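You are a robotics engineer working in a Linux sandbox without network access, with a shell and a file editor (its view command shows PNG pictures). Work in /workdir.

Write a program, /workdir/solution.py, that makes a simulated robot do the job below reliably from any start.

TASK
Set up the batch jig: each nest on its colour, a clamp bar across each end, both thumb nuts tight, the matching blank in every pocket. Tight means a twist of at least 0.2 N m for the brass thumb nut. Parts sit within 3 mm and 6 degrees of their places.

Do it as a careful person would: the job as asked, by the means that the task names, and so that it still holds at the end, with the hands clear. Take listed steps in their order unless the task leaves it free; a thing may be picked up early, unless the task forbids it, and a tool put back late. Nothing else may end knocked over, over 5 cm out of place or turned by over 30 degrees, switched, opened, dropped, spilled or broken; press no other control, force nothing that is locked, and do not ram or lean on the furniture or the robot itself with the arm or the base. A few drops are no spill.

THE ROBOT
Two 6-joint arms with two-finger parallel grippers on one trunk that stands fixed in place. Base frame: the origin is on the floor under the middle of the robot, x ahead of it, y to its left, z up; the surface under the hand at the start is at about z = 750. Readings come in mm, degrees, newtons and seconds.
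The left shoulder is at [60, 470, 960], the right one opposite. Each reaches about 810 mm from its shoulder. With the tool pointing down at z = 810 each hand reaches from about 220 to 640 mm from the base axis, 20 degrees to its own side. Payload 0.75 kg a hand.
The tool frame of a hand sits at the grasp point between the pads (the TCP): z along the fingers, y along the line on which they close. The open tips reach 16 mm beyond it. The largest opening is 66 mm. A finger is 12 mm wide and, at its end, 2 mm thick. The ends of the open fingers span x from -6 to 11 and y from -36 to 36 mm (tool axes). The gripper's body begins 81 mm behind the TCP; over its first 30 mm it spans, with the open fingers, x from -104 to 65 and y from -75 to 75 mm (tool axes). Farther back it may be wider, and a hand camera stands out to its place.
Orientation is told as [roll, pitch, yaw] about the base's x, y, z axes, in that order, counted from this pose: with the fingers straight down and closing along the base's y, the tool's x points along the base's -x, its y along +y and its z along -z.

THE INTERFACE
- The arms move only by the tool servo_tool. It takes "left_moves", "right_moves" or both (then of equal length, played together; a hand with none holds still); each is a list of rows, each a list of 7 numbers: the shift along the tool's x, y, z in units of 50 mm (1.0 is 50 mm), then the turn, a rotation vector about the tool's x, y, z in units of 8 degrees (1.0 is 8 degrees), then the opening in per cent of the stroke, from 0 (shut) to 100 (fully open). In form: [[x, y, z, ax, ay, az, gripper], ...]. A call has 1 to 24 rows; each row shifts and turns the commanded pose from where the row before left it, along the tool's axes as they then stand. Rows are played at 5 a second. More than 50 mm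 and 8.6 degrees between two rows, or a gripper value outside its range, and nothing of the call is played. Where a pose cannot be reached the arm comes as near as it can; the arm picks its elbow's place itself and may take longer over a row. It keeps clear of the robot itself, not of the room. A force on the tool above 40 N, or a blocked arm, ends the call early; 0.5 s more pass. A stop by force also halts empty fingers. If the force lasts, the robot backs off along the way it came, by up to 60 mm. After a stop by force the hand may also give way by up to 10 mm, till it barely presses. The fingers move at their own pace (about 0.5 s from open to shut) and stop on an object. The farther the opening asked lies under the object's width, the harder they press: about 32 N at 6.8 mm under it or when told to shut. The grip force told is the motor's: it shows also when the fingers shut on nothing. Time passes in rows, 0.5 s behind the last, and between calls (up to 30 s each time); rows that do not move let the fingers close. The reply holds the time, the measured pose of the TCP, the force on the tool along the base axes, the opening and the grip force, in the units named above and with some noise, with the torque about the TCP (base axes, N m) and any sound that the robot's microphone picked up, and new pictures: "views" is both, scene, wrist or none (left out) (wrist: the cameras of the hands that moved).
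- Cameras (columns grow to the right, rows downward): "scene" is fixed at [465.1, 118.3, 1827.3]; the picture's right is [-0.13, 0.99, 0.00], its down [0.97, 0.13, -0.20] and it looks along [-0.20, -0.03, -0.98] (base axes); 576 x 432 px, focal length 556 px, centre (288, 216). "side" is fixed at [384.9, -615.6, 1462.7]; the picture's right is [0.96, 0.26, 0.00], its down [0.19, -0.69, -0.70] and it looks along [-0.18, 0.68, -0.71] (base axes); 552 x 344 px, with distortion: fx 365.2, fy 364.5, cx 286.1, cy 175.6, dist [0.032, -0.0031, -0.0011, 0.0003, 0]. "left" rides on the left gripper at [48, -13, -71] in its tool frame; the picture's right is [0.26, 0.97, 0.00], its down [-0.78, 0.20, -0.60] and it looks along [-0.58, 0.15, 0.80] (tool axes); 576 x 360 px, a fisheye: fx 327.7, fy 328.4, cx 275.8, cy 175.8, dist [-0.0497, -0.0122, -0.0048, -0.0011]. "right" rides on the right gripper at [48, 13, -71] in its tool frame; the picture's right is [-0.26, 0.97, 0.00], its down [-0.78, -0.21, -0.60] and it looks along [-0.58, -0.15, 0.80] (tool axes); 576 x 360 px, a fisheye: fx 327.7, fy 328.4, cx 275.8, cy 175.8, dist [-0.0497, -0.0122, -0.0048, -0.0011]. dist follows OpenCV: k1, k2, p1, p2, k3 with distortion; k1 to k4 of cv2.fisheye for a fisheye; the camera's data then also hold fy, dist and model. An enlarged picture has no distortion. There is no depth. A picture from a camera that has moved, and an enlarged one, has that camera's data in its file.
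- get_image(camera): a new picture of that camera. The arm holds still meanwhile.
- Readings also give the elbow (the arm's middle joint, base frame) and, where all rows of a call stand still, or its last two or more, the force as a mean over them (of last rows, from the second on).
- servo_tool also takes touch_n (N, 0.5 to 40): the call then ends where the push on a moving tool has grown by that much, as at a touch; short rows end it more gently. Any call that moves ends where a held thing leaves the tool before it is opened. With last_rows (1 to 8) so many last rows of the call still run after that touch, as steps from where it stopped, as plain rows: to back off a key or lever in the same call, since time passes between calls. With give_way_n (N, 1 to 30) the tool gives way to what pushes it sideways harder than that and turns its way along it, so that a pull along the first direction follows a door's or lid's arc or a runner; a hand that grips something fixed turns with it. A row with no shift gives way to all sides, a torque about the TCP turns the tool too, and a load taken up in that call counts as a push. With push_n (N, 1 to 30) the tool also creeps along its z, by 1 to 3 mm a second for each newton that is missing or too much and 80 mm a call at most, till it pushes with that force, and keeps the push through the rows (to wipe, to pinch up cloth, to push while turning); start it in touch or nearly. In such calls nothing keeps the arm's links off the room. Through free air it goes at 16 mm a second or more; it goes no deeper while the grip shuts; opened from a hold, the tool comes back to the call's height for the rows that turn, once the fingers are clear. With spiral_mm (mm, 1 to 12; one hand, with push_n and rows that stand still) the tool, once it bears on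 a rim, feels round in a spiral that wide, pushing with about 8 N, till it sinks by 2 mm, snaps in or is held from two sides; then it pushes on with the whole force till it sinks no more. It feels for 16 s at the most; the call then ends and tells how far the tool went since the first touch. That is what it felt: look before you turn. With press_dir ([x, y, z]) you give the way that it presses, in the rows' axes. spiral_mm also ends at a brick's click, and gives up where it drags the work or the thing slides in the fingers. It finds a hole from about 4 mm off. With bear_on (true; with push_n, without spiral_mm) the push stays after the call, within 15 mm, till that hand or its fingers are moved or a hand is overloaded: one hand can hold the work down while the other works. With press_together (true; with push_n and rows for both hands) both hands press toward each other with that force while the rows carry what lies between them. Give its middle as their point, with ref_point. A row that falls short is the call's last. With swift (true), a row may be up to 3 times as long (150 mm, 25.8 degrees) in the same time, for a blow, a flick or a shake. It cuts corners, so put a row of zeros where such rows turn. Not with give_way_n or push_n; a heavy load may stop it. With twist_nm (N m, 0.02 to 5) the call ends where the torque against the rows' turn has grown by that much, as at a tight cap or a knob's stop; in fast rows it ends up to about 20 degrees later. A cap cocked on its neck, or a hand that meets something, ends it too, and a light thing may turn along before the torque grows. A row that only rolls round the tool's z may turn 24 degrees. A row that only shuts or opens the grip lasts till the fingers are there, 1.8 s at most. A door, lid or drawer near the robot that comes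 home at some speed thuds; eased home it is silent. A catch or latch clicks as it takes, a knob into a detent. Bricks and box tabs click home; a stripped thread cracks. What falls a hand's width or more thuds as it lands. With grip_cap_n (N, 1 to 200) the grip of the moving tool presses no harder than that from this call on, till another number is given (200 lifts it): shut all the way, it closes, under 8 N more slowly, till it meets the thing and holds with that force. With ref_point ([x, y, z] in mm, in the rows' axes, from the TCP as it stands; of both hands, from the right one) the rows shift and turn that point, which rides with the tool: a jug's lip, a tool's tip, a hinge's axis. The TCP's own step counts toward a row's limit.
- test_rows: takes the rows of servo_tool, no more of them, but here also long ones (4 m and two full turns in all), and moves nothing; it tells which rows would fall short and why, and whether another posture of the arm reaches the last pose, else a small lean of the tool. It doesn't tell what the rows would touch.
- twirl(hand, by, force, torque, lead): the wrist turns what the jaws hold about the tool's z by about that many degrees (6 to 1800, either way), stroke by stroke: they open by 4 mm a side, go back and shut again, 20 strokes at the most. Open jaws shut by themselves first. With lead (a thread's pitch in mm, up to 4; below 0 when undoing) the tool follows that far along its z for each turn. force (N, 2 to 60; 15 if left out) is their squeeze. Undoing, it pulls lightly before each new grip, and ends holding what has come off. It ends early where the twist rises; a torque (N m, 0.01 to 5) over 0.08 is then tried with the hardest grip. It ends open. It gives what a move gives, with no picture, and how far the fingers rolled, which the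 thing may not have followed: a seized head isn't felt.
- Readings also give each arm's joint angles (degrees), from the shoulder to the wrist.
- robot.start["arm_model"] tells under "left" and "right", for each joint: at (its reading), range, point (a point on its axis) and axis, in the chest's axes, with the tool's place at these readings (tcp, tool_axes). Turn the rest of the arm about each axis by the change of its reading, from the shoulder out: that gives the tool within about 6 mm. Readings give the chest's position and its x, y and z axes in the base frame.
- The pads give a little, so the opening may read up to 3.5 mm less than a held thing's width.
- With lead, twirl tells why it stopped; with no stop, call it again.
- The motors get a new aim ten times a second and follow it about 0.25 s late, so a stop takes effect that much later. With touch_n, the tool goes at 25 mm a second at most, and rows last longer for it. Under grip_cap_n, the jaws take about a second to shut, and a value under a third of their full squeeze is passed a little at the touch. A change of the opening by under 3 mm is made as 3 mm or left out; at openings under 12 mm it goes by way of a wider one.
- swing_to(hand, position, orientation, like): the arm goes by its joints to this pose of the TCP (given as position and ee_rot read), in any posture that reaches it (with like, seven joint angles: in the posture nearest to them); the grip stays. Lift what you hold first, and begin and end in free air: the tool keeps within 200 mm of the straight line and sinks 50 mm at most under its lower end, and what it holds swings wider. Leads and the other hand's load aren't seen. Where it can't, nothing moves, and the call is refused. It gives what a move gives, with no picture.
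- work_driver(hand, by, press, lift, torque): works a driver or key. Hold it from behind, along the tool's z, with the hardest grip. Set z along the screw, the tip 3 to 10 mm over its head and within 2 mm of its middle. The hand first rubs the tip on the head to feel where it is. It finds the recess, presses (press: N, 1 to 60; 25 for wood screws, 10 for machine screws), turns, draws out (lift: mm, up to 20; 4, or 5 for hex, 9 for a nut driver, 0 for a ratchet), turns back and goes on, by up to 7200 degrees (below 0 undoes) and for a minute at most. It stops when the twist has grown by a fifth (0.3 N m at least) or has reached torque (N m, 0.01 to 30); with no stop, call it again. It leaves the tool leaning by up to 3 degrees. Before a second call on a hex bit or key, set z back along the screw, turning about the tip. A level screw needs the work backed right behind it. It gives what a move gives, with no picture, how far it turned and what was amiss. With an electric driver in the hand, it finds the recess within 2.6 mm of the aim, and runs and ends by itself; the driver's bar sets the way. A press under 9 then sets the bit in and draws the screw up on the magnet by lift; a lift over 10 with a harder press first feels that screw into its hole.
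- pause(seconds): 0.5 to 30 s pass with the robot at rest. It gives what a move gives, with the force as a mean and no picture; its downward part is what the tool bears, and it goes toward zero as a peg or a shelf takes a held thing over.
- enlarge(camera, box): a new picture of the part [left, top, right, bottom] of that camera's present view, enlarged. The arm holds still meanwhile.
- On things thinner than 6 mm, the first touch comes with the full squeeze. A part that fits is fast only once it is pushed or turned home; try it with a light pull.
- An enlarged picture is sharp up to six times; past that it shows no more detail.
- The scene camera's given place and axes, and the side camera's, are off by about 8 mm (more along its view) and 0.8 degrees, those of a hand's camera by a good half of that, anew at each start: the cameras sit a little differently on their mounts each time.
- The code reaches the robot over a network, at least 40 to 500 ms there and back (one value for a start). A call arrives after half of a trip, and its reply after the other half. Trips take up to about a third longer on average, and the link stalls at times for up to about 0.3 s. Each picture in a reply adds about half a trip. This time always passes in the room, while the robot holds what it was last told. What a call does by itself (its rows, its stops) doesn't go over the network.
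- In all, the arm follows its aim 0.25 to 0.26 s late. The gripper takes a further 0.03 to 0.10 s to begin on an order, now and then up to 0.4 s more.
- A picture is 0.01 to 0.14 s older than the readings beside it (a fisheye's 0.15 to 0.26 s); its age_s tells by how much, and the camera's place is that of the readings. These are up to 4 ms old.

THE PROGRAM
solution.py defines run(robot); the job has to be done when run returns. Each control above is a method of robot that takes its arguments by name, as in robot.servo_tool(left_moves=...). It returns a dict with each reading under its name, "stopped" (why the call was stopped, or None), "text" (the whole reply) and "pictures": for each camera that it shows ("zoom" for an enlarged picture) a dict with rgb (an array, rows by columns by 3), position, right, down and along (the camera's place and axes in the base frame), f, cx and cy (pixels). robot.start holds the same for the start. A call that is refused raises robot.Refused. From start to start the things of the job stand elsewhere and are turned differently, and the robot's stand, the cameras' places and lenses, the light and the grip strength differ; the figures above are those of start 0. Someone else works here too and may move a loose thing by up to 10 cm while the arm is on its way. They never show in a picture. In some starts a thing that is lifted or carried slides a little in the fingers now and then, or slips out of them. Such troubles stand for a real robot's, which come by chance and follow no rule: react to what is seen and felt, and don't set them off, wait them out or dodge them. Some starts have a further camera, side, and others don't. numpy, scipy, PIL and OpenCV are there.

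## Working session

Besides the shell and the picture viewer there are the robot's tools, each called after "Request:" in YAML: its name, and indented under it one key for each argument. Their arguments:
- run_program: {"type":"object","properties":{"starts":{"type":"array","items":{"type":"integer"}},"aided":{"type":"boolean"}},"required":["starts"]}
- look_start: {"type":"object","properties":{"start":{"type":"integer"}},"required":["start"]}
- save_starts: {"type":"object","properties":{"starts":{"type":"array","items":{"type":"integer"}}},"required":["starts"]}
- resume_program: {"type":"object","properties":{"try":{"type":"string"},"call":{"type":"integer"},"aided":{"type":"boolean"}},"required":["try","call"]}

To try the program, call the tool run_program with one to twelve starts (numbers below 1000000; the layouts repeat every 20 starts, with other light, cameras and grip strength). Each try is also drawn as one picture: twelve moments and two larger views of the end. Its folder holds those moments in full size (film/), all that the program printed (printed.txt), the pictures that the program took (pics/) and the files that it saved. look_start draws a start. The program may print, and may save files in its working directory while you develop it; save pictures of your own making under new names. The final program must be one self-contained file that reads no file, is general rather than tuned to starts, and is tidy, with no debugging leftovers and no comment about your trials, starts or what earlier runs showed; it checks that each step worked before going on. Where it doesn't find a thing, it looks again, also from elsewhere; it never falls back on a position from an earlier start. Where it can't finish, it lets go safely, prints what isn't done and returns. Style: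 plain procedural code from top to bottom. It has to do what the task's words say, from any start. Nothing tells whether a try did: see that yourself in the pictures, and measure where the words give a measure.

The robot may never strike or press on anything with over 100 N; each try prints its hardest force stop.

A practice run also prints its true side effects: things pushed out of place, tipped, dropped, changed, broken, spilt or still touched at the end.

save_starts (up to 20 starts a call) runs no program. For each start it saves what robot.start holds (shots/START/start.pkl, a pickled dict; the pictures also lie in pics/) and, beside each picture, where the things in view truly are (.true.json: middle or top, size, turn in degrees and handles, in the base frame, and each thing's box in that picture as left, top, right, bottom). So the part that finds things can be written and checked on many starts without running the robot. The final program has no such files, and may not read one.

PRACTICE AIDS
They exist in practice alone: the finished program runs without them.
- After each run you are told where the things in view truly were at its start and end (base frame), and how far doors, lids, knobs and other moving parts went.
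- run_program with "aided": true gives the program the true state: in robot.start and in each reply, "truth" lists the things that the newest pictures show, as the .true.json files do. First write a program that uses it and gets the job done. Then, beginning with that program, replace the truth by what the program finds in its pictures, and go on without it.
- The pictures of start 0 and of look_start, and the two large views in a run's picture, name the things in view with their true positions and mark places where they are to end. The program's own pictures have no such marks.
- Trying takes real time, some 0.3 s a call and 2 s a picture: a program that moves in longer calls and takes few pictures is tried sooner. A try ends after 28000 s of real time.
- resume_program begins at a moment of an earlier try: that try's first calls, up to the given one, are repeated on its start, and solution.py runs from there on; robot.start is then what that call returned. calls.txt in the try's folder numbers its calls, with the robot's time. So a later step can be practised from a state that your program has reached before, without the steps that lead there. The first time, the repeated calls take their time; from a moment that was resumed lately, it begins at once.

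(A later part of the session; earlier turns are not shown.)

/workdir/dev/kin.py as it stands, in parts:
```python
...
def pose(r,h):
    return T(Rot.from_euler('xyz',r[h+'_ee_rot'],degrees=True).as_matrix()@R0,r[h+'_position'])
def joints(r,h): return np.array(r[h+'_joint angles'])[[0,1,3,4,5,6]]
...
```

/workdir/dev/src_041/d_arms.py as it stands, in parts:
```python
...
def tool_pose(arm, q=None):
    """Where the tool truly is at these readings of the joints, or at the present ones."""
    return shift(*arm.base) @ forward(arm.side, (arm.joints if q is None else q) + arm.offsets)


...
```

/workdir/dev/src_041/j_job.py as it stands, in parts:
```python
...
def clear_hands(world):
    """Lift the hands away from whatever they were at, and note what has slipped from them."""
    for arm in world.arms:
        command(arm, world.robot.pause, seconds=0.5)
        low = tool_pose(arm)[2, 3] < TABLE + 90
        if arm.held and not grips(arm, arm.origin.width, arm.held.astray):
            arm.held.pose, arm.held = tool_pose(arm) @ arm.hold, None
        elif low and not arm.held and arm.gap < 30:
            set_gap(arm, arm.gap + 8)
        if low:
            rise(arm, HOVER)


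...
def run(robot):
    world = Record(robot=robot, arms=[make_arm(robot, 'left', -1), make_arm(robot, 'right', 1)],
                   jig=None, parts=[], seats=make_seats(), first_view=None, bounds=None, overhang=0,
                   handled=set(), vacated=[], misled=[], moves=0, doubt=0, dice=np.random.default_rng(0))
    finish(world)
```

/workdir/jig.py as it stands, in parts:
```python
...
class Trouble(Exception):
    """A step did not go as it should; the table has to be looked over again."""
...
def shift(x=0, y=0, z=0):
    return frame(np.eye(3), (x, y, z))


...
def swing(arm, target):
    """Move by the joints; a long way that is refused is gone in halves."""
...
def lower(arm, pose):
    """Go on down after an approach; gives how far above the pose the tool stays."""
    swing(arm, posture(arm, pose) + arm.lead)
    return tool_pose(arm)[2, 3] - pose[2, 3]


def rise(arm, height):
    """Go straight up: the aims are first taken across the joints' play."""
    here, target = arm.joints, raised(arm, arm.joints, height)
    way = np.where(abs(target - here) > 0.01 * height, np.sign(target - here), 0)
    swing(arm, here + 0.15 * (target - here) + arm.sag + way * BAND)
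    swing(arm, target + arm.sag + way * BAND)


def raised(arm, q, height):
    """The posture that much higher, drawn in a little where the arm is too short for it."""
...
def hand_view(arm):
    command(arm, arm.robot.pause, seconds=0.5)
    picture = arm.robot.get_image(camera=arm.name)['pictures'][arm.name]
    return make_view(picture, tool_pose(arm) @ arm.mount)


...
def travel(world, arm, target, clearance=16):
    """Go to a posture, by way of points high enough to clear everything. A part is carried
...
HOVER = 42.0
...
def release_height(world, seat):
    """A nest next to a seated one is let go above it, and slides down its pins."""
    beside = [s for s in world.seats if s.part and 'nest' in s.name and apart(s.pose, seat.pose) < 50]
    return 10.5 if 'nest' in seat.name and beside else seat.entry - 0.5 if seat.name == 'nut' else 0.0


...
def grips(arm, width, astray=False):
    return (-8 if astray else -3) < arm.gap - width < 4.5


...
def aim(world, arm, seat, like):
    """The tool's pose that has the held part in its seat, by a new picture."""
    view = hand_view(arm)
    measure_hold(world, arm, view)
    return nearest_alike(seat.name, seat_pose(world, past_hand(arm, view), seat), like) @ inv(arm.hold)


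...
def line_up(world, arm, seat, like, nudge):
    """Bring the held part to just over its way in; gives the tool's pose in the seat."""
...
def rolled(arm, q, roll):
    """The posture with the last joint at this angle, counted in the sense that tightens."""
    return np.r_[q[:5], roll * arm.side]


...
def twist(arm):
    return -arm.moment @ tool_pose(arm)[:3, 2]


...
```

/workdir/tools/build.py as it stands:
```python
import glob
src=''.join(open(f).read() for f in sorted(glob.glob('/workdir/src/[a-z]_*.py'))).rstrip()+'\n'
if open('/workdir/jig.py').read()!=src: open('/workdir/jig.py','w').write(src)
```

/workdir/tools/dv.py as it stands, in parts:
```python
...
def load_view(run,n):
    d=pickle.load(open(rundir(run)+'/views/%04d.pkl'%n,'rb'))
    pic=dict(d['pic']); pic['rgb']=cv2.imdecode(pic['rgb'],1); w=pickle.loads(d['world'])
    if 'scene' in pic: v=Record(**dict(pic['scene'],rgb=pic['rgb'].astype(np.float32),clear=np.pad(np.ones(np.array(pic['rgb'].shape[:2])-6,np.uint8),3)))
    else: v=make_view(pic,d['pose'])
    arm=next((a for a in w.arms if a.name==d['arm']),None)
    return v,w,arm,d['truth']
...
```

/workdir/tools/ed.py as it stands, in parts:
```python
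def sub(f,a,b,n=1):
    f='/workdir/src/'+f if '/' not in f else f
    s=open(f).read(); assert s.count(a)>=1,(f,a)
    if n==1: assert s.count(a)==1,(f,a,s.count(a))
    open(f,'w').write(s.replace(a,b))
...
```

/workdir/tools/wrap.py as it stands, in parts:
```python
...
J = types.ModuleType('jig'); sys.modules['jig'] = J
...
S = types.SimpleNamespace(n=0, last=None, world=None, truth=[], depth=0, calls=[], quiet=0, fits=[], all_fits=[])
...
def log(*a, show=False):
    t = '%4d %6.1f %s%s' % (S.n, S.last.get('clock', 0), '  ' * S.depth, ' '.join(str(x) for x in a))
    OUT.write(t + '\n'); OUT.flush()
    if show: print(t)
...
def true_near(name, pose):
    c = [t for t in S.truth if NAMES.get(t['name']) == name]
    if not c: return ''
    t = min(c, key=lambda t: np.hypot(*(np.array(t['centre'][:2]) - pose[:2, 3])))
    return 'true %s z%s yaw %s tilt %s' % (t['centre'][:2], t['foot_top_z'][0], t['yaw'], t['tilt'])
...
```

View /workdir/view/a.png

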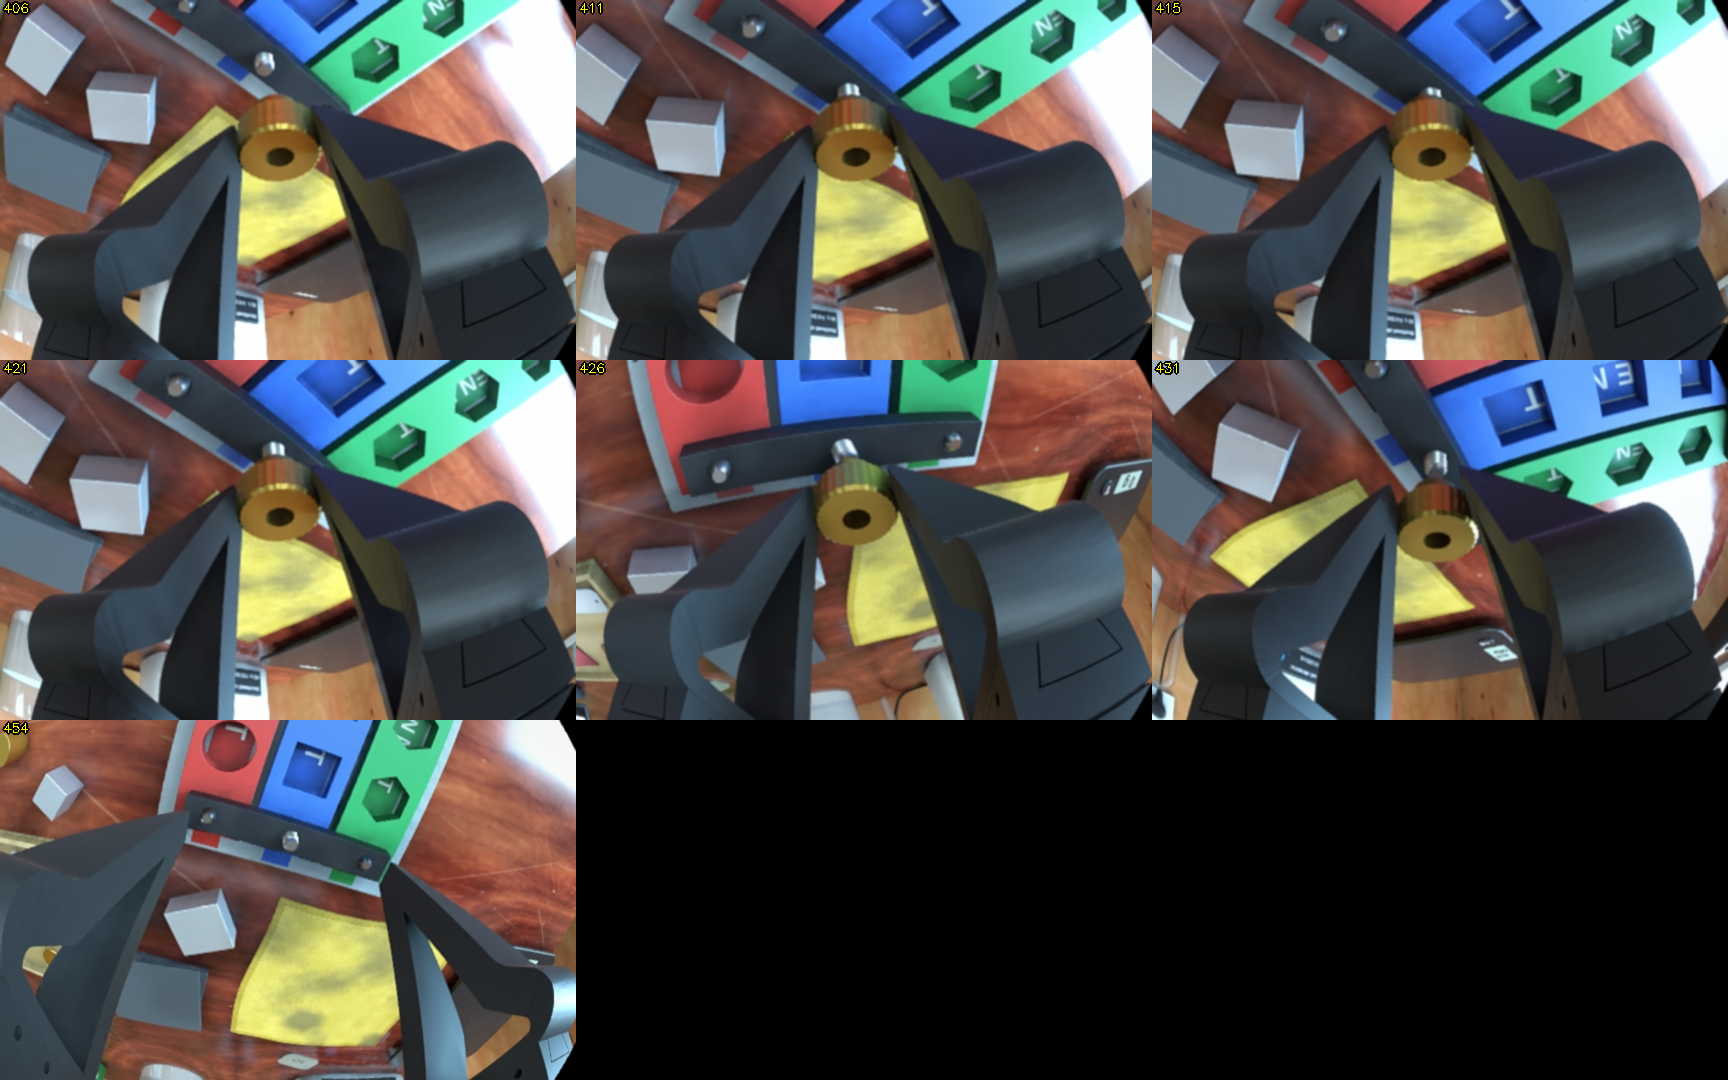

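```bash
cd /workdir && python - <<'E'
import sys,glob,pickle,collections
import numpy as np
rows=[]
for f in sorted(glob.glob('runs/0[34]*/calls.pkl')):
    try: C=pickle.load(open(f,'rb'))
    except Exception as e: continue
    for i,(n,name,k,r) in enumerate(C):
        s=r.get('stopped') or ''
        if 'left the tool' in s:
            h='left' if '(left hand)' in s else 'right'
            rows.append((f[5:-10],n,h,C[i-1][3].get(h+'_finger_gap'),[c[3].get(h+'_finger_gap') for c in C[i:i+4]],[c[3].get(h+'_grip_force') for c in C[i:i+3]]))
print(len(rows))
for r in rows:
    if max(g or 0 for g in r[4][1:3])>1.0: print(r)
print(collections.Counter(round(r[4][0]) for r in rows))
E
grep -h "start_nut ->" runs/03[1-9]*/log.txt runs/04*/log.txt | awk '{print $5}' | sort | uniq -c; grep "start_nut -> False" runs/03[1-9]*/log.txt runs/04*/log.txt | cut -c1-200; grep "has slipped" runs/03[1-9]*/log.txt runs/04*/log.txt | grep TROUBLE | cut -c1-160
```

```text
30
Counter({0: 30})
     12 False
     27 True
runs/035_start1/log.txt: 168  223.3   start_nut -> False 0.82 [ 0.12 -0.64  7.93] t0.5 | 0.50 [-1.29 -2.01  8.17] t4.7 true [440.0, 224.0] z791.0 yaw 34.0 tilt 0 
runs/035_start19/log.txt: 172  216.9   start_nut -> False 0.80 [ 0.6  -0.22  7.61] t1.0 | 0.28 [-7.17 -3.47  5.15] t22.4 true [490.0, 74.0] z791.0 yaw 32.0 tilt 0 
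runs/035_start5/log.txt: 199  282.3   start_nut -> False 0.86 [0.13 0.27 7.54] t0.2 | 0.86 [0.11 0.29 7.55] t0.2 true [540.0, -44.0] z791.0 yaw 107.0 tilt 0 
runs/035_start6/log.txt: 185  253.9   start_nut -> False 0.82 [-0.23 -0.22  7.71] t0.6 | 0.81 [-0.21 -0.17  7.67] t0.6 true [385.0, 113.0] z791.0 yaw -175.0 tilt 0 
runs/035_start9/log.txt: 133  156.1   start_nut -> False 0.22 [ 0.92 -2.78  9.68] t1.8 | 0.74 [-0.68  6.76 10.14] t22.1 true [490.0, 59.0] z791.0 yaw -86.0 tilt 11 
runs/035_start9/log.txt: 149  170.4   start_nut -> False 0.78 [ 0.17 -0.42  8.7 ] t1.2 | 0.32 [-5.82 -6.62  7.98] t23.7 true [490.0, 56.0] z791.0 yaw -143.0 tilt 0 
runs/038_start412/log.txt: 313  412.9   start_nut -> False 0.32 [-0.32  2.85 10.03] t9.3 | 0.74 [0.46 4.75 9.22] t9.2 true [319.0, 62.0] z791.0 yaw 72.0 tilt 9 
runs/043_start606/log.txt: 321  374.0   start_nut -> False 0.22 [-0.43  0.79  7.02] t4.7 | 0.74 [-0.51 -4.61  8.64] t8.0 true [551.0, 114.0] z791.0 yaw -25.0 tilt 8 
runs/043_start606/log.txt: 337  389.3   start_nut -> False 0.72 [ 1.27 -2.7   9.17] t13.1 | 0.72 [ 1.21 -2.59  9.25] t12.9 true [553.0, 118.0] z789.0 yaw -28.0 tilt 13 
runs/043_start606/log.txt: 532  651.8   start_nut -> False 0.23 [-0.04 -0.13  8.66] t3.0 | 0.76 [5.92 1.01 9.14] t16.8 true [553.0, 118.0] z784.0 yaw -29.0 tilt 0 
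runs/043_start614/log.txt: 295  324.3   start_nut -> False 0.64 [-0.11  0.9   8.21] t6.7 | 0.77 [-1.1   0.71  7.93] t10.2 true [341.0, 106.0] z789.0 yaw 153.0 tilt 10 
runs/043_start617/log.txt: 427  511.5   start_nut -> False 0.25 [-1.45 -0.72  8.38] t2.6 | 0.76 [6.02 1.12 8.37] t10.9 true [279.0, 43.0] z784.0 yaw 164.0 tilt 0 
runs/043_start617/log.txt: 431  514.2     TROUBLE in measure_hold : the nut has slipped
```

```bash
cd /workdir && sed -n 185,232p runs/043_start606/log.txt | cut -c1-230; echo; sed -n 140,160p runs/043_start612/log.txt | cut -c1-230; grep "plan ->" runs/043_start612/log.txt | cut -c1-200; sed -n 418,430p runs/043_start614/log.txt | cut -c1-230
```

```text
 295  344.1 pick nut [363.9 -65.5 750. ] h-59.8 t0.0 ('left', 'sides', 8, 0) q [58. 54. 58.  3. 60.  1.]
 302  353.6   locate -> True [363.8 -66.3 750.8] h-59.8 t0.1 true [367.0, -31.0] z750.0 yaw -6.0 tilt 0 
 304  355.7   approach -> miss [ 0.03 -0.92 -0.12 -0.02 -0.04 -0.  ] 
 305  356.5   lower -> short -0.18 drift [0.49 0.68] F [-0.9, 0.3, 0.9] 
 308  359.6 pick -> True gap 24.8 (13 calls 0.2s)
 308  359.6 insert  
 309  362.4     glide -> 11 rows, off [-0.1 -0.9  1.1  0.4 -0.5 -0.3] gap 24.8 
 312  364.4   measure_hold -> change [-0.43  0.02  1.56 -0.43  0.4   0.01] share 0.76 gap 24.8 true [552.0, 119.0] z832.0 yaw 27.0 tilt 0 
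 312  364.4   find_jig -> reach 0 share 0.81 n 639 moved [ 0.17 -0.    2.36 -0.55 -0.14  0.01] 
 313  366.0   approach -> miss [ 0.3   0.5   0.58 -0.16  0.23 -0.41] 
 315  367.2   measure_hold -> change [ 0.01 -0.04  0.13 -0.02 -0.24 -0.03] share 0.76 gap 24.8 true [552.0, 119.0] z799.0 yaw 27.0 tilt 1 
 315  367.2   find_jig -> reach 0 share 0.78 n 586 moved [-0.09  0.24  0.11 -0.08  0.12 -0.12] 
 315  367.2   sideways -> 0.44 [-0.36  0.07 14.58  0.21 -0.08  0.4 ] 
 316  368.6     lower -> short -2.31 drift [-0.92  0.91] F [-4.0, 4.1, 2.0] 
 317  369.4     lower -> short 3.09 drift [-0.   -0.21] F [-4.2, 4.0, 6.7] 
 318  370.9     swing -> q5 -33 M 0.03 at [543.8  84.6 816.4] gap 24.4 F [-0.4, -0.6, 10.4] 
 320  372.0     find_jig -> reach 0 share 0.80 n 643 moved [ 0.14 -0.05 -0.24  0.18  0.22  0.1 ] 
 321  374.0     swing -> q5 31 M -0.04 at [547.4  88.5 816.8] gap 24.4 F [-1.6, 1.3, 4.4] 
 321  374.0   start_nut -> False 0.22 [-0.43  0.79  7.02] t4.7 | 0.74 [-0.51 -4.61  8.64] t8.0 true [551.0, 114.0] z791.0 yaw -25.0 tilt 8 
 325  376.9   measure_hold -> change [ 1.85 -0.    1.41 -0.23 -4.63  0.05] share 0.71 gap 24.4 true [554.0, 119.0] z798.0 yaw 40.0 tilt 8 
 325  376.9   find_jig -> reach 0 share 0.81 n 632 moved [ 0.01  0.08  0.3  -0.29 -0.28 -0.03] 
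 329  381.3   approach -> miss [-0.11 -0.61 -0.1  -0.02 -0.06  0.02] 
 331  382.4   measure_hold -> change [-0.07  0.16  0.19  0.75 -0.34 -0.06] share 0.70 gap 24.4 true [553.0, 119.0] z799.0 yaw 19.0 tilt 3 
 331  382.4   find_jig -> reach 0 share 0.80 n 593 moved [-0.32  0.04  0.17  0.01  0.11 -0.06] 
 331  382.4   sideways -> 0.59 [-0.13  0.59 14.98  0.81 -0.4   0.01] 
 332  383.9     lower -> short -1.62 drift [0.42 2.04] F [-4.2, 4.1, 2.4] 
 333  384.7     lower -> short 3.64 drift [-0.23  0.81] F [-4.2, 4.3, 7.0] 
 334  386.1     swing -> q5 -35 M 0.02 at [547.   88.9 816.6] gap 24.4 F [1.7, -1.2, 10.1] 
 336  387.3     find_jig -> reach 0 share 0.79 n 737 moved [ 0.49 -0.35 -0.52  0.27  0.16  0.  ] 
 337  389.3     swing -> q5 29 M -0.03 at [547.1  91.2 816.5] gap 24.4 F [-7.1, 5.1, 7.4] 
 337  389.3   start_nut -> False 0.72 [ 1.27 -2.7   9.17] t13.1 | 0.72 [ 1.21 -2.59  9.25] t12.9 true [553.0, 118.0] z789.0 yaw -28.0 tilt 13 
 341  392.2   measure_hold -> change [  3.82  -0.26   0.54  -1.25 -11.76  -0.04] share 0.34 SLID 0.76 gap 24.4 true [554.0, 122.0] z796.0 yaw 37.0 tilt 12 
 341  392.2   find_jig -> reach 0 share 0.82 n 633 moved [-0.4   0.36  0.31 -0.27 -0.21 -0.06] 
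 341  392.2     TROUBLE in approach : the left arm cannot get there
 341  392.2 PRINT Looking again: the left arm cannot get there
 345  396.9 set_aside  
 345  396.9   put_down  
 346  400.4       glide -> 14 rows, off [-0.2  0.6 -0.2 -0.1 -0.2  0.3] gap 24.4 
 348  402.4     approach -> miss [-0.07  0.59 -0.85 -0.14 -0.14  0.13] 
 349  403.2     lower -> short 0.46 drift [-0.32 -0.04] F [0.7, -0.9, 0.0] 
 350  404.1     lower -> short 1.77 drift [-0.04  0.19] F [-0.3, 0.7, 5.2] 
 353  406.9   put_down -> done 
 357  411.0 survey  
 368  413.5 survey -> jig [462.1  83.4 750. ] h1.9 t0.0 true [469.0, 116.0] z750.0 yaw 2.0 tilt 0
      cube [ 355.2 -122.6  750. ] h16.9 t0.0
      cube [ 404.6 -145.8  750. ] h2.2 t0.0
      seal [ 556.  -107.7  750. ] h-3.2 t0.0
      nut [ 470.8 -398.5  750. ] h1.0 t0.0

 239  352.2   approach -> miss [-0.28 -0.    0.18 -0.34 -0.15  0.04] 
 240  353.4   lower -> short -0.26 drift [0.17 0.01] F [0.6, 1.3, 0.9] 
 243  357.1 pick -> True gap 24.6 (11 calls 0.2s)
 243  357.1 put_down  
 244  359.8     glide -> 9 rows, off [ 0.3  0.4 -0.6 -0.1  0.4 -0.1] gap 24.6 
 246  362.2   approach -> miss [ 0.03 -0.37 -0.4   0.13 -0.    0.18] 
 247  363.3   lower -> short -0.18 drift [0.28 0.  ] F [-1.1, 0.5, 0.8] 
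 248  364.5   lower -> short 1.82 drift [0.34 0.13] F [-0.1, -0.5, 7.2] 
 251  368.2 put_down -> done 
 251  368.2 plan  
 251  368.2 plan -> seal STAGE [ 258.5 -255.1  750. ] h165.0 t0.0 cost 1.02 | ('right', 'sides', 8, 0) q [  44.   19.  127.    9.   38. -132.] 
 251  368.2 pick seal [ 197.  -168.2  750. ] h-178.7 t0.0 ('right', 'sides', 8, 0) q [  62.   24.  118.    8.   42. -129.]
 255  375.2   locate -> True [ 197.1 -168.   749.8] h-178.7 t0.7 true [206.0, -155.0] z750.0 yaw -154.0 tilt 0 
 259  380.6   approach -> miss [ 0.08 -0.13 -0.58  0.26 -0.04 -0.23] 
 259  380.6       REFUSED swing_to {'hand': 'right', 'position': [202.6, -152.8, 778.1], 'orientation': [0.6, -6.8, -174.7], 'like': [62.7, 23.6, 0.0, 117.8, 8.0, 43.0, -128.8]} it found no way there; nothing moved
 259  380.6       TROUBLE in swing : a move was refused: it found no way there; nothing moved
 259  380.6 PRINT Looking again: a move was refused: it found no way there; nothing moved
 267  391.5 survey  
 282  412.7   look_closer -> [ 197.13 -167.96  750.  ] ['seal 0.78 [ 197. -168.]'] 
 282  412.7 survey -> jig [304.8 135.7 750. ] h-88.2 t0.0 true [313.0, 148.0] z750.0 yaw -88.0 tilt 0
      blue nest [312.1 434.1 750. ] h3.3 t0.0
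  68  107.7 plan -> green nest SEAT [ 0. 45.] cost 0.45 | ('left', 'sides', -8, 0) q [ 50.  38.  90.  -8.  59. -35.] 
 108  165.0 plan -> hexagon STAGE [ 390.5 -243.1  750. ] h0.0 t0.0 cost 0.01 | ('right', 'sides', 0, 0) q [ 36.  31. 104.  -2.  45.  34.] 
 129  196.6 plan -> cube STAGE [ 246.5 -207.1  750. ] h-45.0 t0.0 cost 0.35 | ('right', 'sides', 8, 0) q [ 60.  22. 122. -14.  39. 113.] 
 147  225.8 plan -> cube STAGE [ 294.5 -279.1  750. ] h45.0 t0.0 cost 0.13 | ('right', 'sides', -8, 0) q [ 41.  23. 121.  -3.  45.  -5.] 
 168  254.4 plan -> cube STAGE [ 330.5 -303.1  750. ] h-45.0 t0.0 cost 0.21 | ('right', 'sides', -8, 0) q [ 28.  21. 123.  10.  38.  61.] 
 191  286.1 plan -> hexagon STAGE [ 282.5 -327.1  750. ] h30.0 t0.0 cost 0.13 | ('right', 'sides', -8, 0) q [ 34.  18. 129.  -1.  40.   2.] 
 210  311.8 plan -> hexagon STAGE [ 246.5 -339.1  750. ] h30.0 t0.0 cost 0.20 | ('right', 'sides', -8, 0) q [ 37.  14. 137.  -1.  37.   3.] 
 232  342.4 plan -> nut STAGE [ 366.5 -327.1  750. ] h-15.0 t0.0 cost 0.09 | ('right', 'sides', 0, 0) q [ 27.  23. 120.  -2.  37.  40.] 
 251  368.2 plan -> seal STAGE [ 258.5 -255.1  750. ] h165.0 t0.0 cost 1.02 | ('right', 'sides', 8, 0) q [  44.   19.  127.    9.   38. -132.] 
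 282  412.7 plan -> red nest SEAT [  0. -45.] cost 0.61 | ('left', 'sides', -8, 0) q [ 60.  31. 104.  -7.  53. -25.] 
 314  455.4 plan -> blue nest SEAT [0. 0.] cost 0.17 | ('left', 'sides', -8, 0) q [ 55.  32.  98.  -8.  57. -30.] 
 344  494.3 plan -> bar STAGE [282.5 -51.1 750. ] h90.0 t0.0 cost 4.47 | ('right', 'sides', 0, 0) q [ 63.  43.  82.  -2.  54. -29.] (0 calls 2.7s)
 366  530.2 plan -> bar SEAT [-84.   0.] cost 0.63 | ('left', 'sides', 0, 0) q [ 44.  20. 121.  -3.  40.  46.] 
 399  574.4 plan -> bar SEAT [84.  0.] cost 3.71 | ('right', 'sides', 8, -22) q [ 70.  57.  51. -10.  69.  68.] (0 calls 2.8s)
 436  626.1 plan -> nut STAGE [318.5 -39.1 750. ] h60.0 t0.0 cost 2.81 | ('right', 'sides', 0, 0) q [60. 46. 74. -2. 60. -2.] (0 calls 1.6s)
 457  657.1 plan -> nut SEAT [-84.   0.] cost 0.00 | ('left', 'sides', 0, 0) q [ 44.  16. 119.  -3.  45.   1.] 
 544  833.1 plan -> nut SEAT [84.  0.] cost 0.21 | ('right', 'sides', 8, 0) q [66. 52. 54. -3. 65.  2.] 
 644 1030.5 plan -> hexagon STAGE [318.5 -15.1 750. ] h60.0 t0.0 cost 2.54 | ('right', 'sides', 0, 0) q [61. 51. 64. -2. 65. -1.] 
 667 1064.7 plan -> hexagon SEAT [-47.  45.] cost 0.03 | ('left', 'sides', 0, 0) q [ 44.  28. 106.  -3.  47. -43.] 
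 703 1111.4 plan -> cube STAGE [246.5 -15.1 750. ] h45.0 t0.0 cost 2.90 | ('right', 'sides', -16, 0) q [66. 57. 54.  4. 84. 17.] 
 728 1148.7 plan -> cube SEAT [-47.   0.] cost 0.16 | ('left', 'sides', -8, 0) q [ 52.  27. 108.  -9.  52. -32.] 
 763 1195.0 plan -> seal STAGE [246.5 -15.1 750. ] h60.0 t0.0 cost 3.09 | ('right', 'sides', 0, 0) q [68. 45. 76. -2. 59.  6.] (0 calls 1.9s)
 783 1226.2 plan -> seal SEAT [-47. -45.] cost 0.59 | ('left', 'sides', -16, 0) q [ 63.  25. 114. -20.  52. -44.] 
 818 1276.5 plan -> hexagon STAGE [282.5 -15.1 750. ] h60.0 t0.0 cost 2.55 | ('right', 'sides', -8, 0) q [64. 54. 59. -1. 75.  2.] 
 845 1315.8 plan -> hexagon SEAT [ 0. 45.] cost 0.02 | ('left', 'sides', 0, 0) q [ 48.  33.  97.  -3.  51. -40.] 
 877 1357.3 plan -> cube SEAT [0. 0.] cost 1.88 | ('right', 'sides', -29, 0) q [ 64.  59.  50.  16.  46. 141.] 
 921 1415.5 plan -> seal SEAT [  0. -45.] cost 1.30 | ('right', 'sides', 23, 0) q [ 76.  61.  44. -15.  55.  33.] 
 959 1472.2 plan -> hexagon SEAT [47. 45.] cost 1.84 | ('right', 'sides', 23, 0) q [ 59.  60.  46.  13.  55. -41.] 
1006 1533.8 plan -> cube SEAT [47.  0.] cost 1.23 | ('right', 'sides', 16, 0) q [ 64.  59.  46.   6.  61. -33.] 
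1039 1577.7 plan -> seal SEAT [ 47. -45.] cost 0.90 | ('right', 'sides', 8, 0) q [70. 60. 43. -1. 69. -9.] 
 666  818.0   find_jig -> reach 0 share 0.72 n 639 moved [ 0.3  -0.33 -0.23 -0.44 -0.34 -0.03] 
 666  818.0   seat_sighting -> hexagon score 0.87 share 0.88 lie [-0.95 -0.87  1.97 -1.07  1.19 -0.28] IN true [385.0, 191.0] z764.0 yaw -90.0 tilt 0 
 666  818.0 insert -> done (28 calls 0.8s)
 666  818.0 plan  
 666  818.0 plan -> cube SEAT [0. 0.] cost 1.99 | ('left', 'sides', 16, 0) q [  41.   32.   99.    9.   61. -144.] 
 666  818.0 pick cube [233.3 106.8 750. ] h-131.0 t0.0 ('left', 'sides', 16, 0) cant q [ 59.  31. 106.  21.  50. -85.]
 673  824.4   locate -> True [232.6 106.3 749.5] h-130.3 t0.3 true [213.0, 104.0] z750.0 yaw -40.0 tilt 0 
 676  827.2   approach -> miss [ 0.16  0.35 -0.49 -0.1  -0.16 -0.06] 
 676  827.2       REFUSED swing_to {'hand': 'left', 'position': [213.7, 98.4, 780.4], 'orientation': [-9.0, -13.7, -128.4], 'like': [59.7, 30.4, 0.0, 105.9, 21.2, 49.3, -84.5]} it found no way there; nothing moved
 676  827.2       TROUBLE in swing : a move was refused: it found no way there; nothing moved
 676  827.2 PRINT Looking again: a move was refused: it found no way there; nothing moved
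 684  835.1 survey  
 696  848.0     seat_sighting -> seal score 0.38 share 0.93 lie [-3.09  0.12 -3.49  0.97 -0.49  0.57] OUT true [294.0, 238.0] z764.0 yaw 135.0 tilt 1 
```

```bash
cd /workdir && cat > tools/an100.py <<'E'
from dv import *
import re,os
for f in sorted(glob.glob('/workdir/runs/03[6-9]*/log.txt')+glob.glob('/workdir/runs/04*/log.txt')):
    L=open(f).read().split('\n'); run=f.split('/')[-2]
    idx=[i for i,l in enumerate(L) if 'start_nut ->' in l]
    if not idx: continue
    C={c[0]:c for c in pickle.load(open(os.path.dirname(f)+'/calls.pkl','rb'))}
    for i in idx:
        j=max(k for k in range(i) if 'sideways ->' in L[k]); p=max(k for k in range(i) if 'plan ->' in L[k])
        n=int(L[j].split()[0]); v,w,arm,t=load_view(run,n)
        num=lambda s:np.array([float(x) for x in re.findall(r'-?\d+\.\d*',s)])
        six=num(L[j].split('->')[1])[1:]
        R=(tool_pose(arm)@arm.hold)[:2,:2]; e=R@six[:2]
        lows=[num(l.split('->')[1]) for l in L[j:i] if 'lower ->' in l]
        e1=e+lows[0][1:3]; e2=e+sum(l[1:3] for l in lows)
        m=max(k for k in range(j) if 'measure_hold' in L[k])
        print(run[:3],run[9:].rjust(3),'%4d'%n,L[i].split()[4][:1],L[p].split('|')[1].strip()[:46].replace("'sides', ",''),'e %.1f %.1f %.1f'%(norm(e),norm(e1),norm(e2)),e2.round(1),'tilt %.1f'%norm(six[3:5]),'short',[float(l[0]) for l in lows],'F',lows[-1][3:],L[m].split('true')[-1][-8:],'|',L[i].split('|')[-1].split('true')[-1][-28:])
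E
cd tools && python an100.py
```

```text
038 400  298 T ('left', 0, 0) q [45. 45. 68. -4. 68. -2.] e 1.0 0.7 0.7 [-0.1  0.7] tilt 0.3 short [-0.7, 3.3] F [-0.6  0.4  6.2]  tilt 0  | 0] z791.0 yaw -162.0 tilt 0 
038 400  416 T ('left', 0, 0) q [ 29.  27. 100.  -4.  53.  -3 e 0.5 0.7 0.7 [0.7 0.2] tilt 0.4 short [0.38, 2.7] F [-0.6  0.5  9.2]  tilt 0  | 0] z784.0 yaw -129.0 tilt 0 
038 412  307 F ('right', 8, 0) q [66. 52. 54. -3. 65.  2.] e 0.6 0.8 0.6 [ 0.6 -0. ] tilt 0.1 short [-0.36, 4.04] F [-0.4 -0.1  5.5]  tilt 1  | 2.0] z791.0 yaw 72.0 tilt 9 
038 412  323 T ('right', 8, 0) q [66. 52. 54. -3. 65.  2.] e 0.9 1.2 1.2 [0.9 0.7] tilt 0.3 short [1.47, 3.48] F [ 3.1  6.9 -1.3]  tilt 1  | 4.0] z791.0 yaw 67.0 tilt 0 
038 412  600 T ('left', 0, 0) q [ 44.  16. 120.  -2.  45. -14 e 0.5 0.3 0.1 [ 0.1 -0. ] tilt 0.2 short [0.22, 3.93] F [-3.3  3.9 12.8]  tilt 0  | .0] z784.0 yaw 101.0 tilt 0 
038 419  347 T ('right', 0, 0) q [40. 55. 47.  2. 78. 72.] e 0.8 0.5 0.5 [ 0.1 -0.5] tilt 0.1 short [-0.02, 2.98] F [-0.3 -1.   9.4]  tilt 0  | .0] z750.0 yaw -62.0 tilt 0 
038 419  434 T ('right', 35, 0) q [52. 57. 49. -4. 39. 13.] e 0.6 0.8 0.7 [-0.6 -0.3] tilt 0.2 short [-0.16, 4.94] F [-6.2 -7.2  7.4]  tilt 1  | 4.0] z791.0 yaw 24.0 tilt 0 
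043 605  420 T ('right', 16, 0) q [43. 60. 40. -3. 6 e 0.7 0.8 0.7 [ 0.6 -0.4] tilt 0.6 short [-0.83, 2.58] F [-0.1 -0.2  5.6]  tilt 0  | 0] z791.0 yaw -134.0 tilt 0 
043 605  649 T ('left', 8, 0) q [36. 52. 54. -1. 65. e 0.8 0.2 0.3 [0.3 0.1] tilt 0.5 short [-0.39, 5.01] F [-3.   2.2  8.7]  tilt 0  | 0] z784.0 yaw -104.0 tilt 0 
043 606  315 F ('left', 8, 0) q [35. 56. 46.  1. 70. e 0.4 1.7 1.5 [-1.2  0.9] tilt 0.2 short [-2.31, 3.09] F [-4.2  4.   6.7]  tilt 1  | .0] z791.0 yaw -25.0 tilt 8 
043 606  331 F ('left', 8, 0) q [35. 56. 46.  1. 70. e 0.6 2.7 3.5 [0.3 3.4] tilt 0.9 short [-1.62, 3.64] F [-4.2  4.3  7. ]  tilt 3  | 0] z789.0 yaw -28.0 tilt 13 
043 606  389 T ('left', 8, 0) q [ 33.  57.  44.   8. e 0.6 0.2 0.4 [0.4 0.1] tilt 0.4 short [-0.65, 2.83] F [-0.9  0.5  5.6]  tilt 1  | .0] z791.0 yaw -61.0 tilt 0 
043 606  526 F ('right', 23, 0) q [61. 60. 40.  1. 5 e 0.9 0.2 0.7 [0.4 0.6] tilt 0.5 short [-0.95, 4.46] F [-1.2 -1.4  7.8]  tilt 0  | .0] z784.0 yaw -29.0 tilt 0 
043 606  542 T ('right', 23, 0) q [61. 60. 40.  1. 5 e 0.7 0.4 0.2 [-0.1 -0.1] tilt 0.4 short [-0.58, 4.72] F [-0.1 -3.3 11.8]  tilt 0  | .0] z784.0 yaw -29.0 tilt 0 
043 612  484 T ('left', 0, 0) q [ 44.  16. 119.  -3. e 0.3 0.9 0.7 [0.5 0.5] tilt 0.2 short [0.06, 2.95] F [-2.3  2.6 11.6]  tilt 0  | .0] z750.0 yaw 113.0 tilt 0 
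043 612  575 T ('right', 8, 0) q [66. 52. 54. -3. 65 e 0.9 0.7 0.3 [ 0.3 -0.1] tilt 0.2 short [-0.87, 3.23] F [-1.4 -2.1  7.5]  tilt 0  | 64.0] z791.0 yaw 5.0 tilt 0 
043 614  289 F ('right', 16, 0) q [64. 57. 45.  0. 6 e 0.5 0.6 1.1 [ 0.4 -1. ] tilt 0.1 short [0.1, 3.31] F [-1.1 -3.1  4.8]  tilt 1  | 0] z789.0 yaw 153.0 tilt 10 
043 614  449 T ('left', 0, 0) q [ 37.  14. 122.  -3. e 0.1 1.5 0.8 [-0.6  0.6] tilt 0.1 short [-1.75, 3.05] F [-3.8  3.  13.5]  tilt 0  | .0] z784.0 yaw 155.0 tilt 0 
043 617  316 T ('right', -8, 0) q [65. 58. 42.  2. 8 e 0.5 0.1 0.2 [-0.   0.2] tilt 0.8 short [-0.62, 4.88] F [-2.3 -7.   8. ]  tilt 1  | .0] z791.0 yaw 133.0 tilt 0 
043 617  421 F ('right', 16, 0) q [54. 60. 40. -4. 6 e 1.0 0.7 0.2 [0.1 0.2] tilt 0.2 short [-1.46, 4.09] F [-1.7 -2.9  7. ]  tilt 0  | .0] z784.0 yaw 164.0 tilt 0 
043 619  328 T ('right', 0, 0) q [40. 54. 49.  3. 77 e 0.9 0.6 0.5 [-0.3  0.4] tilt 0.2 short [-0.19, 3.11] F [-1.3 -0.9  6.5]  tilt 1  | 0] z791.0 yaw -105.0 tilt 0 
043 619  428 T ('right', 29, 0) q [52. 62. 38. -2. 5 e 0.1 0.3 0.4 [ 0.4 -0.1] tilt 0.1 short [-0.3, 3.8] F [-4.3 -5.5  5.9]  tilt 0  | .0] z784.0 yaw -73.0 tilt 0 
```

```bash
cd /workdir && grep -l "nut" dev/e*.py; grep -n "spiral" dev/e*.py dev/src_0*/i_seat.py | cut -c1-200; sed -n 270,300p runs/043_start614/log.txt | cut -c1-200; sed -n 160,186p runs/043_start614/log.txt | cut -c1-200; ls runs/043_start614/ck runs/043_start606/ck runs/043_start617/ck | tr '\n' ' '; sed -n 255,275p runs/043_start614/calls.txt
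```

```text
dev/e12.py
dev/e13.py
dev/e14.py
dev/e20.py
dev/e21.py
dev/e7.py
dev/e8.py
dev/e18.py:15:        tool=J.feel_for_pocket(arm,tool); log('spiral',tz(arm,home)); J.lower(arm,shift(z=-1.5)@tool); log(tz(arm,home))
dev/e7.py:8:        e.shift(h,(0,0,0),n=3,push_n=6,spiral_mm=3); print(txt(e.r)); e.say(h,'spiral'); r=e.pic(h,'spiral'); print(truth(r,'nut'))
dev/e9.py:11:                e.shift(h,(0,0,0),n=3,push_n=4,spiral_mm=4,press_dir=[float(v) for v in e.cmd[h][:3,:3].T@[0,0,-1]]); print(txt(e.r)); e.say(h,'spiral'); r=e.pic(h,'spiral'); print(near(r
dev/src_031/i_seat.py:62:    play_rows(arm, [[0.0] * 7] * 3, push_n=4, spiral_mm=3, press_dir=(-tool_pose(arm)[2, :3]).tolist())
dev/src_032/i_seat.py:60:    play_rows(arm, [[0.0] * 7] * 3, push_n=4, spiral_mm=3, press_dir=(-tool_pose(arm)[2, :3]).tolist())
dev/src_034/i_seat.py:60:    play_rows(arm, [[0.0] * 7] * 3, push_n=4, spiral_mm=3, press_dir=(-tool_pose(arm)[2, :3]).tolist())
dev/src_035/i_seat.py:62:    play_rows(arm, [[0.0] * 7] * 3, push_n=4, spiral_mm=3, press_dir=(-tool_pose(arm)[2, :3]).tolist())
dev/src_037/i_seat.py:62:    play_rows(arm, [[0.0] * 7] * 3, push_n=4, spiral_mm=3, press_dir=(-tool_pose(arm)[2, :3]).tolist())
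dev/src_041/i_seat.py:62:    play_rows(arm, [[0.0] * 7] * 3, push_n=4, spiral_mm=3, press_dir=(-tool_pose(arm)[2, :3]).tolist())
 443  539.8   sideways -> 1.57 [-1.51 -0.22 14.63 -0.12  0.49 -0.12] 
 447  543.5   approach -> miss [-0.26 -0.21  0.08  0.12 -0.   -0.09] 
 449  544.6   measure_hold -> change [ 0.07  0.01 -0.03  0.04 -0.11  0.05] share 0.83 gap 24.2 true [340.0, 107.0] z784.0 yaw 155.0 tilt 0 
 449  544.6   find_jig -> reach 0 share 0.81 n 520 moved [ 0.29 -0.37 -0.32 -0.07  0.04 -0.07] 
 449  544.6   sideways -> 0.17 [-0.07  0.09 15.35 -0.06 -0.09  0.04] 
 450  545.7     lower -> short -1.75 drift [-1.05  0.94] F [-0.7, 0.9, 0.6] 
 451  546.5     lower -> short 3.05 drift [ 0.42 -0.48] F [-3.8, 3.0, 13.5] 
 452  547.9     swing -> q5 -51 M 0.10 at [362.6 276.1 815.9] gap 24.2 F [-1.8, 1.9, 9.1] 
 454  549.0     find_jig -> reach 0 share 0.74 n 1244 moved [-0.08  0.19 -0.09 -0.35 -0.37  0.03] 
 454  549.0   start_nut -> True 0.86 [0.59 0.37 7.2 ] t0.4 | 0.86 [0.59 0.37 7.18] t0.4 true [340.0, 107.0] z784.0 yaw 155.0 tilt 0 
 459  553.2   find_jig -> reach 0 share 0.72 n 1644 moved [-0.01 -0.3   0.45 -0.03  0.04 -0.06] 
 459  553.2   seat_sighting -> nut score 0.86 share 0.87 lie [-0.15  0.17  8.27 -0.07  0.49  0.07] IN true [340.0, 107.0] z784.0 yaw 155.0 tilt 0 
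 459  553.2 insert -> done (31 calls 1.1s)
 459  553.2 tighten  
 461  556.2   hover_over -> ('left', 'sides', 0, 0) q [ 36.  14. 122.  -3.  43.   8.] 
 461  556.2   free_rolls -> (-160, 160) ('left', 'sides', 0, 0) q [ 36.  14. 122.  -3.  43.   8.] 
 463  557.3   find_jig -> reach 0 share 0.79 n 1121 moved [-0.27  0.11 -0.05  0.18  0.28  0.11] 
 463  557.3   seat_sighting -> nut score 0.80 share 0.82 lie [-0.3  -0.25  8.48 -0.44  0.98  0.23] IN true [340.0, 107.0] z784.0 yaw 155.0 tilt 0 
 468  563.9     approach -> miss [ 0.43  0.44  0.04 -0.06  0.06  0.12] 
 470  565.9   take_nut -> q5 160 M -0.02 at [361.3 276.5 817.3] gap 24.4 F [0.2, 0.0, -0.4] off [-0.58  0.97 -1.74] 
 471  574.1   play_rows -> q5 -159 M 0.08 at [360.5 275.5 817. ] gap 24.4 F [0.9, 0.1, 0.7] {'twist_nm': 0.15}  
 474  581.0   take_nut -> q5 160 M -0.05 at [360.7 276.6 817.7] gap 25.0 F [0.2, -0.8, -0.1] off [-1.1   1.09 -0.24] 
 475  588.4   play_rows -> q5 -159 M 0.09 at [360.4 275.6 816.9] gap 25.0 F [-1.0, 0.3, 0.2] {'twist_nm': 0.15}  
 481  597.7     approach -> miss [ 0.23  0.7  -0.16  0.05 -0.35  0.32] 
 483  599.5   take_nut -> q5 160 M 0.05 at [361.6 275.7 816.3] gap 24.7 F [-0.4, -1.0, 1.0] off [-0.25  0.22 -0.54] 
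 484  604.9   play_rows -> q5 -159 M 0.11 at [361.4 275.2 815.9] gap 24.7 F [-0.1, 0.8, 0.3] {'twist_nm': 0.15}  
 487  611.8   take_nut -> q5 159 M -0.00 at [362.  275.1 816.6] gap 24.4 F [1.0, 0.0, -0.4] off [ 0.16 -0.4   0.88] 
 488  618.0   play_rows -> q5 -159 M 0.07 at [362.1 275.  815.8] gap 24.2 F [1.8, -1.5, -3.5] {'twist_nm': 0.15}  
 491  624.7   take_nut -> q5 159 M -0.04 at [361.5 275.8 816.1] gap 25.0 F [-0.3, 1.2, 0.5] off [-0.36  0.29  1.49] 
 492  632.1   play_rows -> q5 -159 M 0.08 at [361.  275.5 815.3] gap 25.0 F [-0.5, -0.1, -0.7] {'twist_nm': 0.15}  
 496  639.9     approach -> miss [ 0.25 -0.24  0.24  0.08  0.04  0.07] 
 265  294.6   locate -> True [ 344.8 -229.5  749.8] h-45.4 t0.1 true [332.0, -229.0] z750.0 yaw 87.0 tilt 0 
 268  297.5   approach -> miss [ 0.38  0.33 -1.18 -0.05 -0.16 -0.05] 
 269  298.4   lower -> short 0.62 drift [-0.7  -0.24] F [1.4, 0.2, 1.7] 
 272  301.1 pick -> True gap 24.4 (14 calls 0.2s)
 272  301.1 insert  
 273  304.8     glide -> 15 rows, off [-0.2 -0.7  1.4  0.1 -0.4  0.2] gap 24.4 
 276  306.8   measure_hold -> change [-0.76 -0.08  0.04  0.22  0.77 -0.01] share 0.75 gap 24.4 true [340.0, 106.0] z828.0 yaw -168.0 tilt 1 
 276  306.8   find_jig -> reach 0 share 0.78 n 974 moved [ 0.97  1.31 -0.38 -0.63  0.2  -0.2 ] 
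 281  311.6   approach -> miss [ 0.57  0.05 -0.17  0.    0.13  0.03] 
 283  312.7   measure_hold -> change [ 0.07 -0.2  -0.05 -0.35  0.01 -0.06] share 0.78 gap 24.4 true [337.0, 105.0] z797.0 yaw -168.0 tilt 0 
 283  312.7   find_jig -> reach 0 share 0.75 n 866 moved [ 0.16 -0.07  0.21  0.11  0.1   0.01] 
 283  312.7   sideways -> 1.63 [-1.38  0.93 12.75 -0.2   0.58 -0.06] 
 287  316.7   approach -> miss [ 0.27  0.66  0.2   0.01 -0.02 -0.04] 
 289  317.7   measure_hold -> change [-0.08  0.03  0.02  0.09  0.08  0.07] share 0.77 gap 24.4 true [338.0, 106.0] z799.0 yaw -168.0 tilt 1 
 289  317.7   find_jig -> reach 0 share 0.73 n 878 moved [ 0.1   0.12 -0.03 -0.04 -0.04  0.03] 
 289  317.7   sideways -> 0.45 [-0.21  0.41 15.22  0.05  0.    0.11] 
 290  319.1     lower -> short 0.10 drift [-0.08 -0.23] F [0.2, 0.5, 0.7] 
 291  319.9     lower -> short 3.31 drift [ 0.95 -0.83] F [-1.1, -3.1, 4.8] 
 292  321.2     swing -> q5 50 M 0.14 at [357.4  99.9 818.6] gap 24.4 F [-4.4, -8.0, 6.4] 
 294  322.3     find_jig -> reach 0 share 0.79 n 1016 moved [-0.38 -0.26 -0.08 -0.11  0.07 -0.08] 
 295  324.3     swing -> q5 -14 M -0.26 at [357.9  93.9 814. ] gap 21.6 F [-5.1, -10.4, 13.1] 
 295  324.3   start_nut -> False 0.64 [-0.11  0.9   8.21] t6.7 | 0.77 [-1.1   0.71  7.93] t10.2 true [341.0, 106.0] z789.0 yaw 153.0 tilt 10 
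 296  325.6     STOPPED swing_to stopped (right hand): the held thing left the tool; the commanded pose is now the measured one
 296  325.6     TROUBLE in swing : the right arm was stopped (right hand): the held thing left the tool; the commanded pose is now the measured one
 296  325.6 PRINT Looking again: the right arm was stopped (right hand): the held thing left the tool; the commanded pose is now the measured one
 302  331.6 survey  
 316  345.3     seat_sighting -> nut score 0.83 share 0.85 lie [ 0.01  1.39  6.27  1.05 -0.16 -0.1 ] IN true [340.0, 107.0] z791.0 yaw 173.0 tilt 0 
runs/043_start606/ck: 0004.pkl 0067.pkl 0101.pkl 0131.pkl 0159.pkl 0184.pkl 0221.pkl 0271.pkl 0295.pkl 0357.pkl 0368.pkl 0399.pkl 0478.pkl 0491.pkl 0506.pkl 0552.pkl 0608.pkl 0647.pkl 0662.pkl 0697.pkl 0724.pkl 0773.pkl 0797.pkl 0833.pkl 0853.pkl 0889.pkl 0924.pkl 0945.pkl 0985.pkl 1011.pkl 1050.pkl 1107.pkl  runs/043_start614/ck: 0004.pkl 0069.pkl 0099.pkl 0133.pkl 0163.pkl 0192.pkl 0219.pkl 0258.pkl 0302.pkl 0322.pkl 0386.pkl 0413.pkl 0459.pkl 0515.pkl 0548.pkl 0584.pkl 0626.pkl 0666.pkl 0684.pkl 0700.pkl 0720.pkl 0756.pkl 0800.pkl 0844.pkl 0868.pkl 0907.pkl 0938.pkl  runs/043_start617/ck: 0004.pkl 0068.pkl 0088.pkl 0101.pkl 0120.pkl 0152.pkl 0163.pkl 0193.pkl 0233.pkl 0267.pkl 0295.pkl 0326.pkl 0388.pkl 0437.pkl 0545.pkl 0549.pkl 0641.pkl 0645.pkl 0725.pkl 0736.pkl 0824.pkl 0833.pkl 0921.pkl 0933.pkl 1015.pkl 1024.pkl 1112.pkl 1121.pkl 1211.pkl 1221.pkl 1305.pkl 255 283.5 s swing_to
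256 284.4 s swing_to
257 285.5 s pause
258 285.6 s get_image
259 286.8 s swing_to
260 287.6 s swing_to
261 290.1 s swing_to
262 291.1 s servo_tool
263 293.5 s swing_to
264 294.6 s pause
265 294.7 s get_image
266 295.8 s swing_to
267 296.6 s swing_to
268 297.5 s swing_to
269 298.4 s swing_to
270 299.4 s servo_tool
271 300.2 s swing_to
272 301.1 s swing_to
273 304.8 s servo_tool
274 305.7 s swing_to
275 306.8 s pause
```

```bash
cd /workdir && python - <<'E'
import sys; sys.path.insert(0,'tools')
from ed import sub
sub('src/j_job.py', """        if arm.held and not grips(arm, arm.origin.width, arm.held.astray):""", """        if arm.held and arm.gap < 3:""")
E
python tools/build.py
cat > dev/e23.py <<'E'
import sys; sys.path.insert(0,'/workdir/tools')
import wrap; from wrap import J, log, S, true_near
import numpy as np
from jig import *
trials=[(0,0,0),(0,0,5),(0,0,10),(0,0,20),(0,0,0),(0,0,5),(0,0,10),(0,0,20),(1.5,0,10),(-1.5,0,10),(0,1.5,10),(0,-1.5,10),(2.5,0,10),(-2.5,0,10),(0,2.5,10),(0,-2.5,10)]
def insert(world,stance,seat):
    arm=stance.arm; rest=release_height(world,seat)
    J.travel(world, arm, raised(arm, stance.joints, HOVER + seat.entry - rest - 6))
    def tr(tag):
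        v=J.hand_view(arm); log('EXP',tag,'tool',(tool_pose(arm)-tool)[:3,3].round(1),'q5 %.1f'%arm.joints[5],'gap',arm.gap,'F',S.last[arm.name+'_wrist_force'],'M %.2f'%J.twist(arm),true_near('nut',world.jig.pose@seat.pose))
    while trials:
        x,y,r=trials.pop(0)
        tool=J.line_up(world,arm,seat,stance.pose,shift(x,y))
        log('EXP --- trial',x,y,r)
        J.lower(arm, shift(z=seat.entry + 2) @ tool)
        if J.lower(arm, shift(z=seat.entry - 3.5) @ tool) < 1: J.lower(arm, shift(z=seat.entry - 6.5) @ tool)
        tr('touch'); roll=arm.aim[5]*arm.side
        if r: J.swing(arm,rolled(arm,arm.aim,roll+r)); tr('rolled')
        z=tool_pose(arm)[2,3]; J.rise(arm,5); tr('pulled')
        if tool_pose(arm)[2,3]<z+2.2:
            J.swing(arm,rolled(arm,arm.aim,roll-12)); tr('back')
        J.rise(arm,14)
    for s in world.seats: s.done=True
    raise J.Trouble('ENOUGH')
J.insert=insert; J.inspect=lambda w:None
run=wrap.run
E
cp dev/e23.py solution.py; echo /workdir/runs/043_start614/ck/0258.pkl > resume.txt
```

```text
(no output)
```

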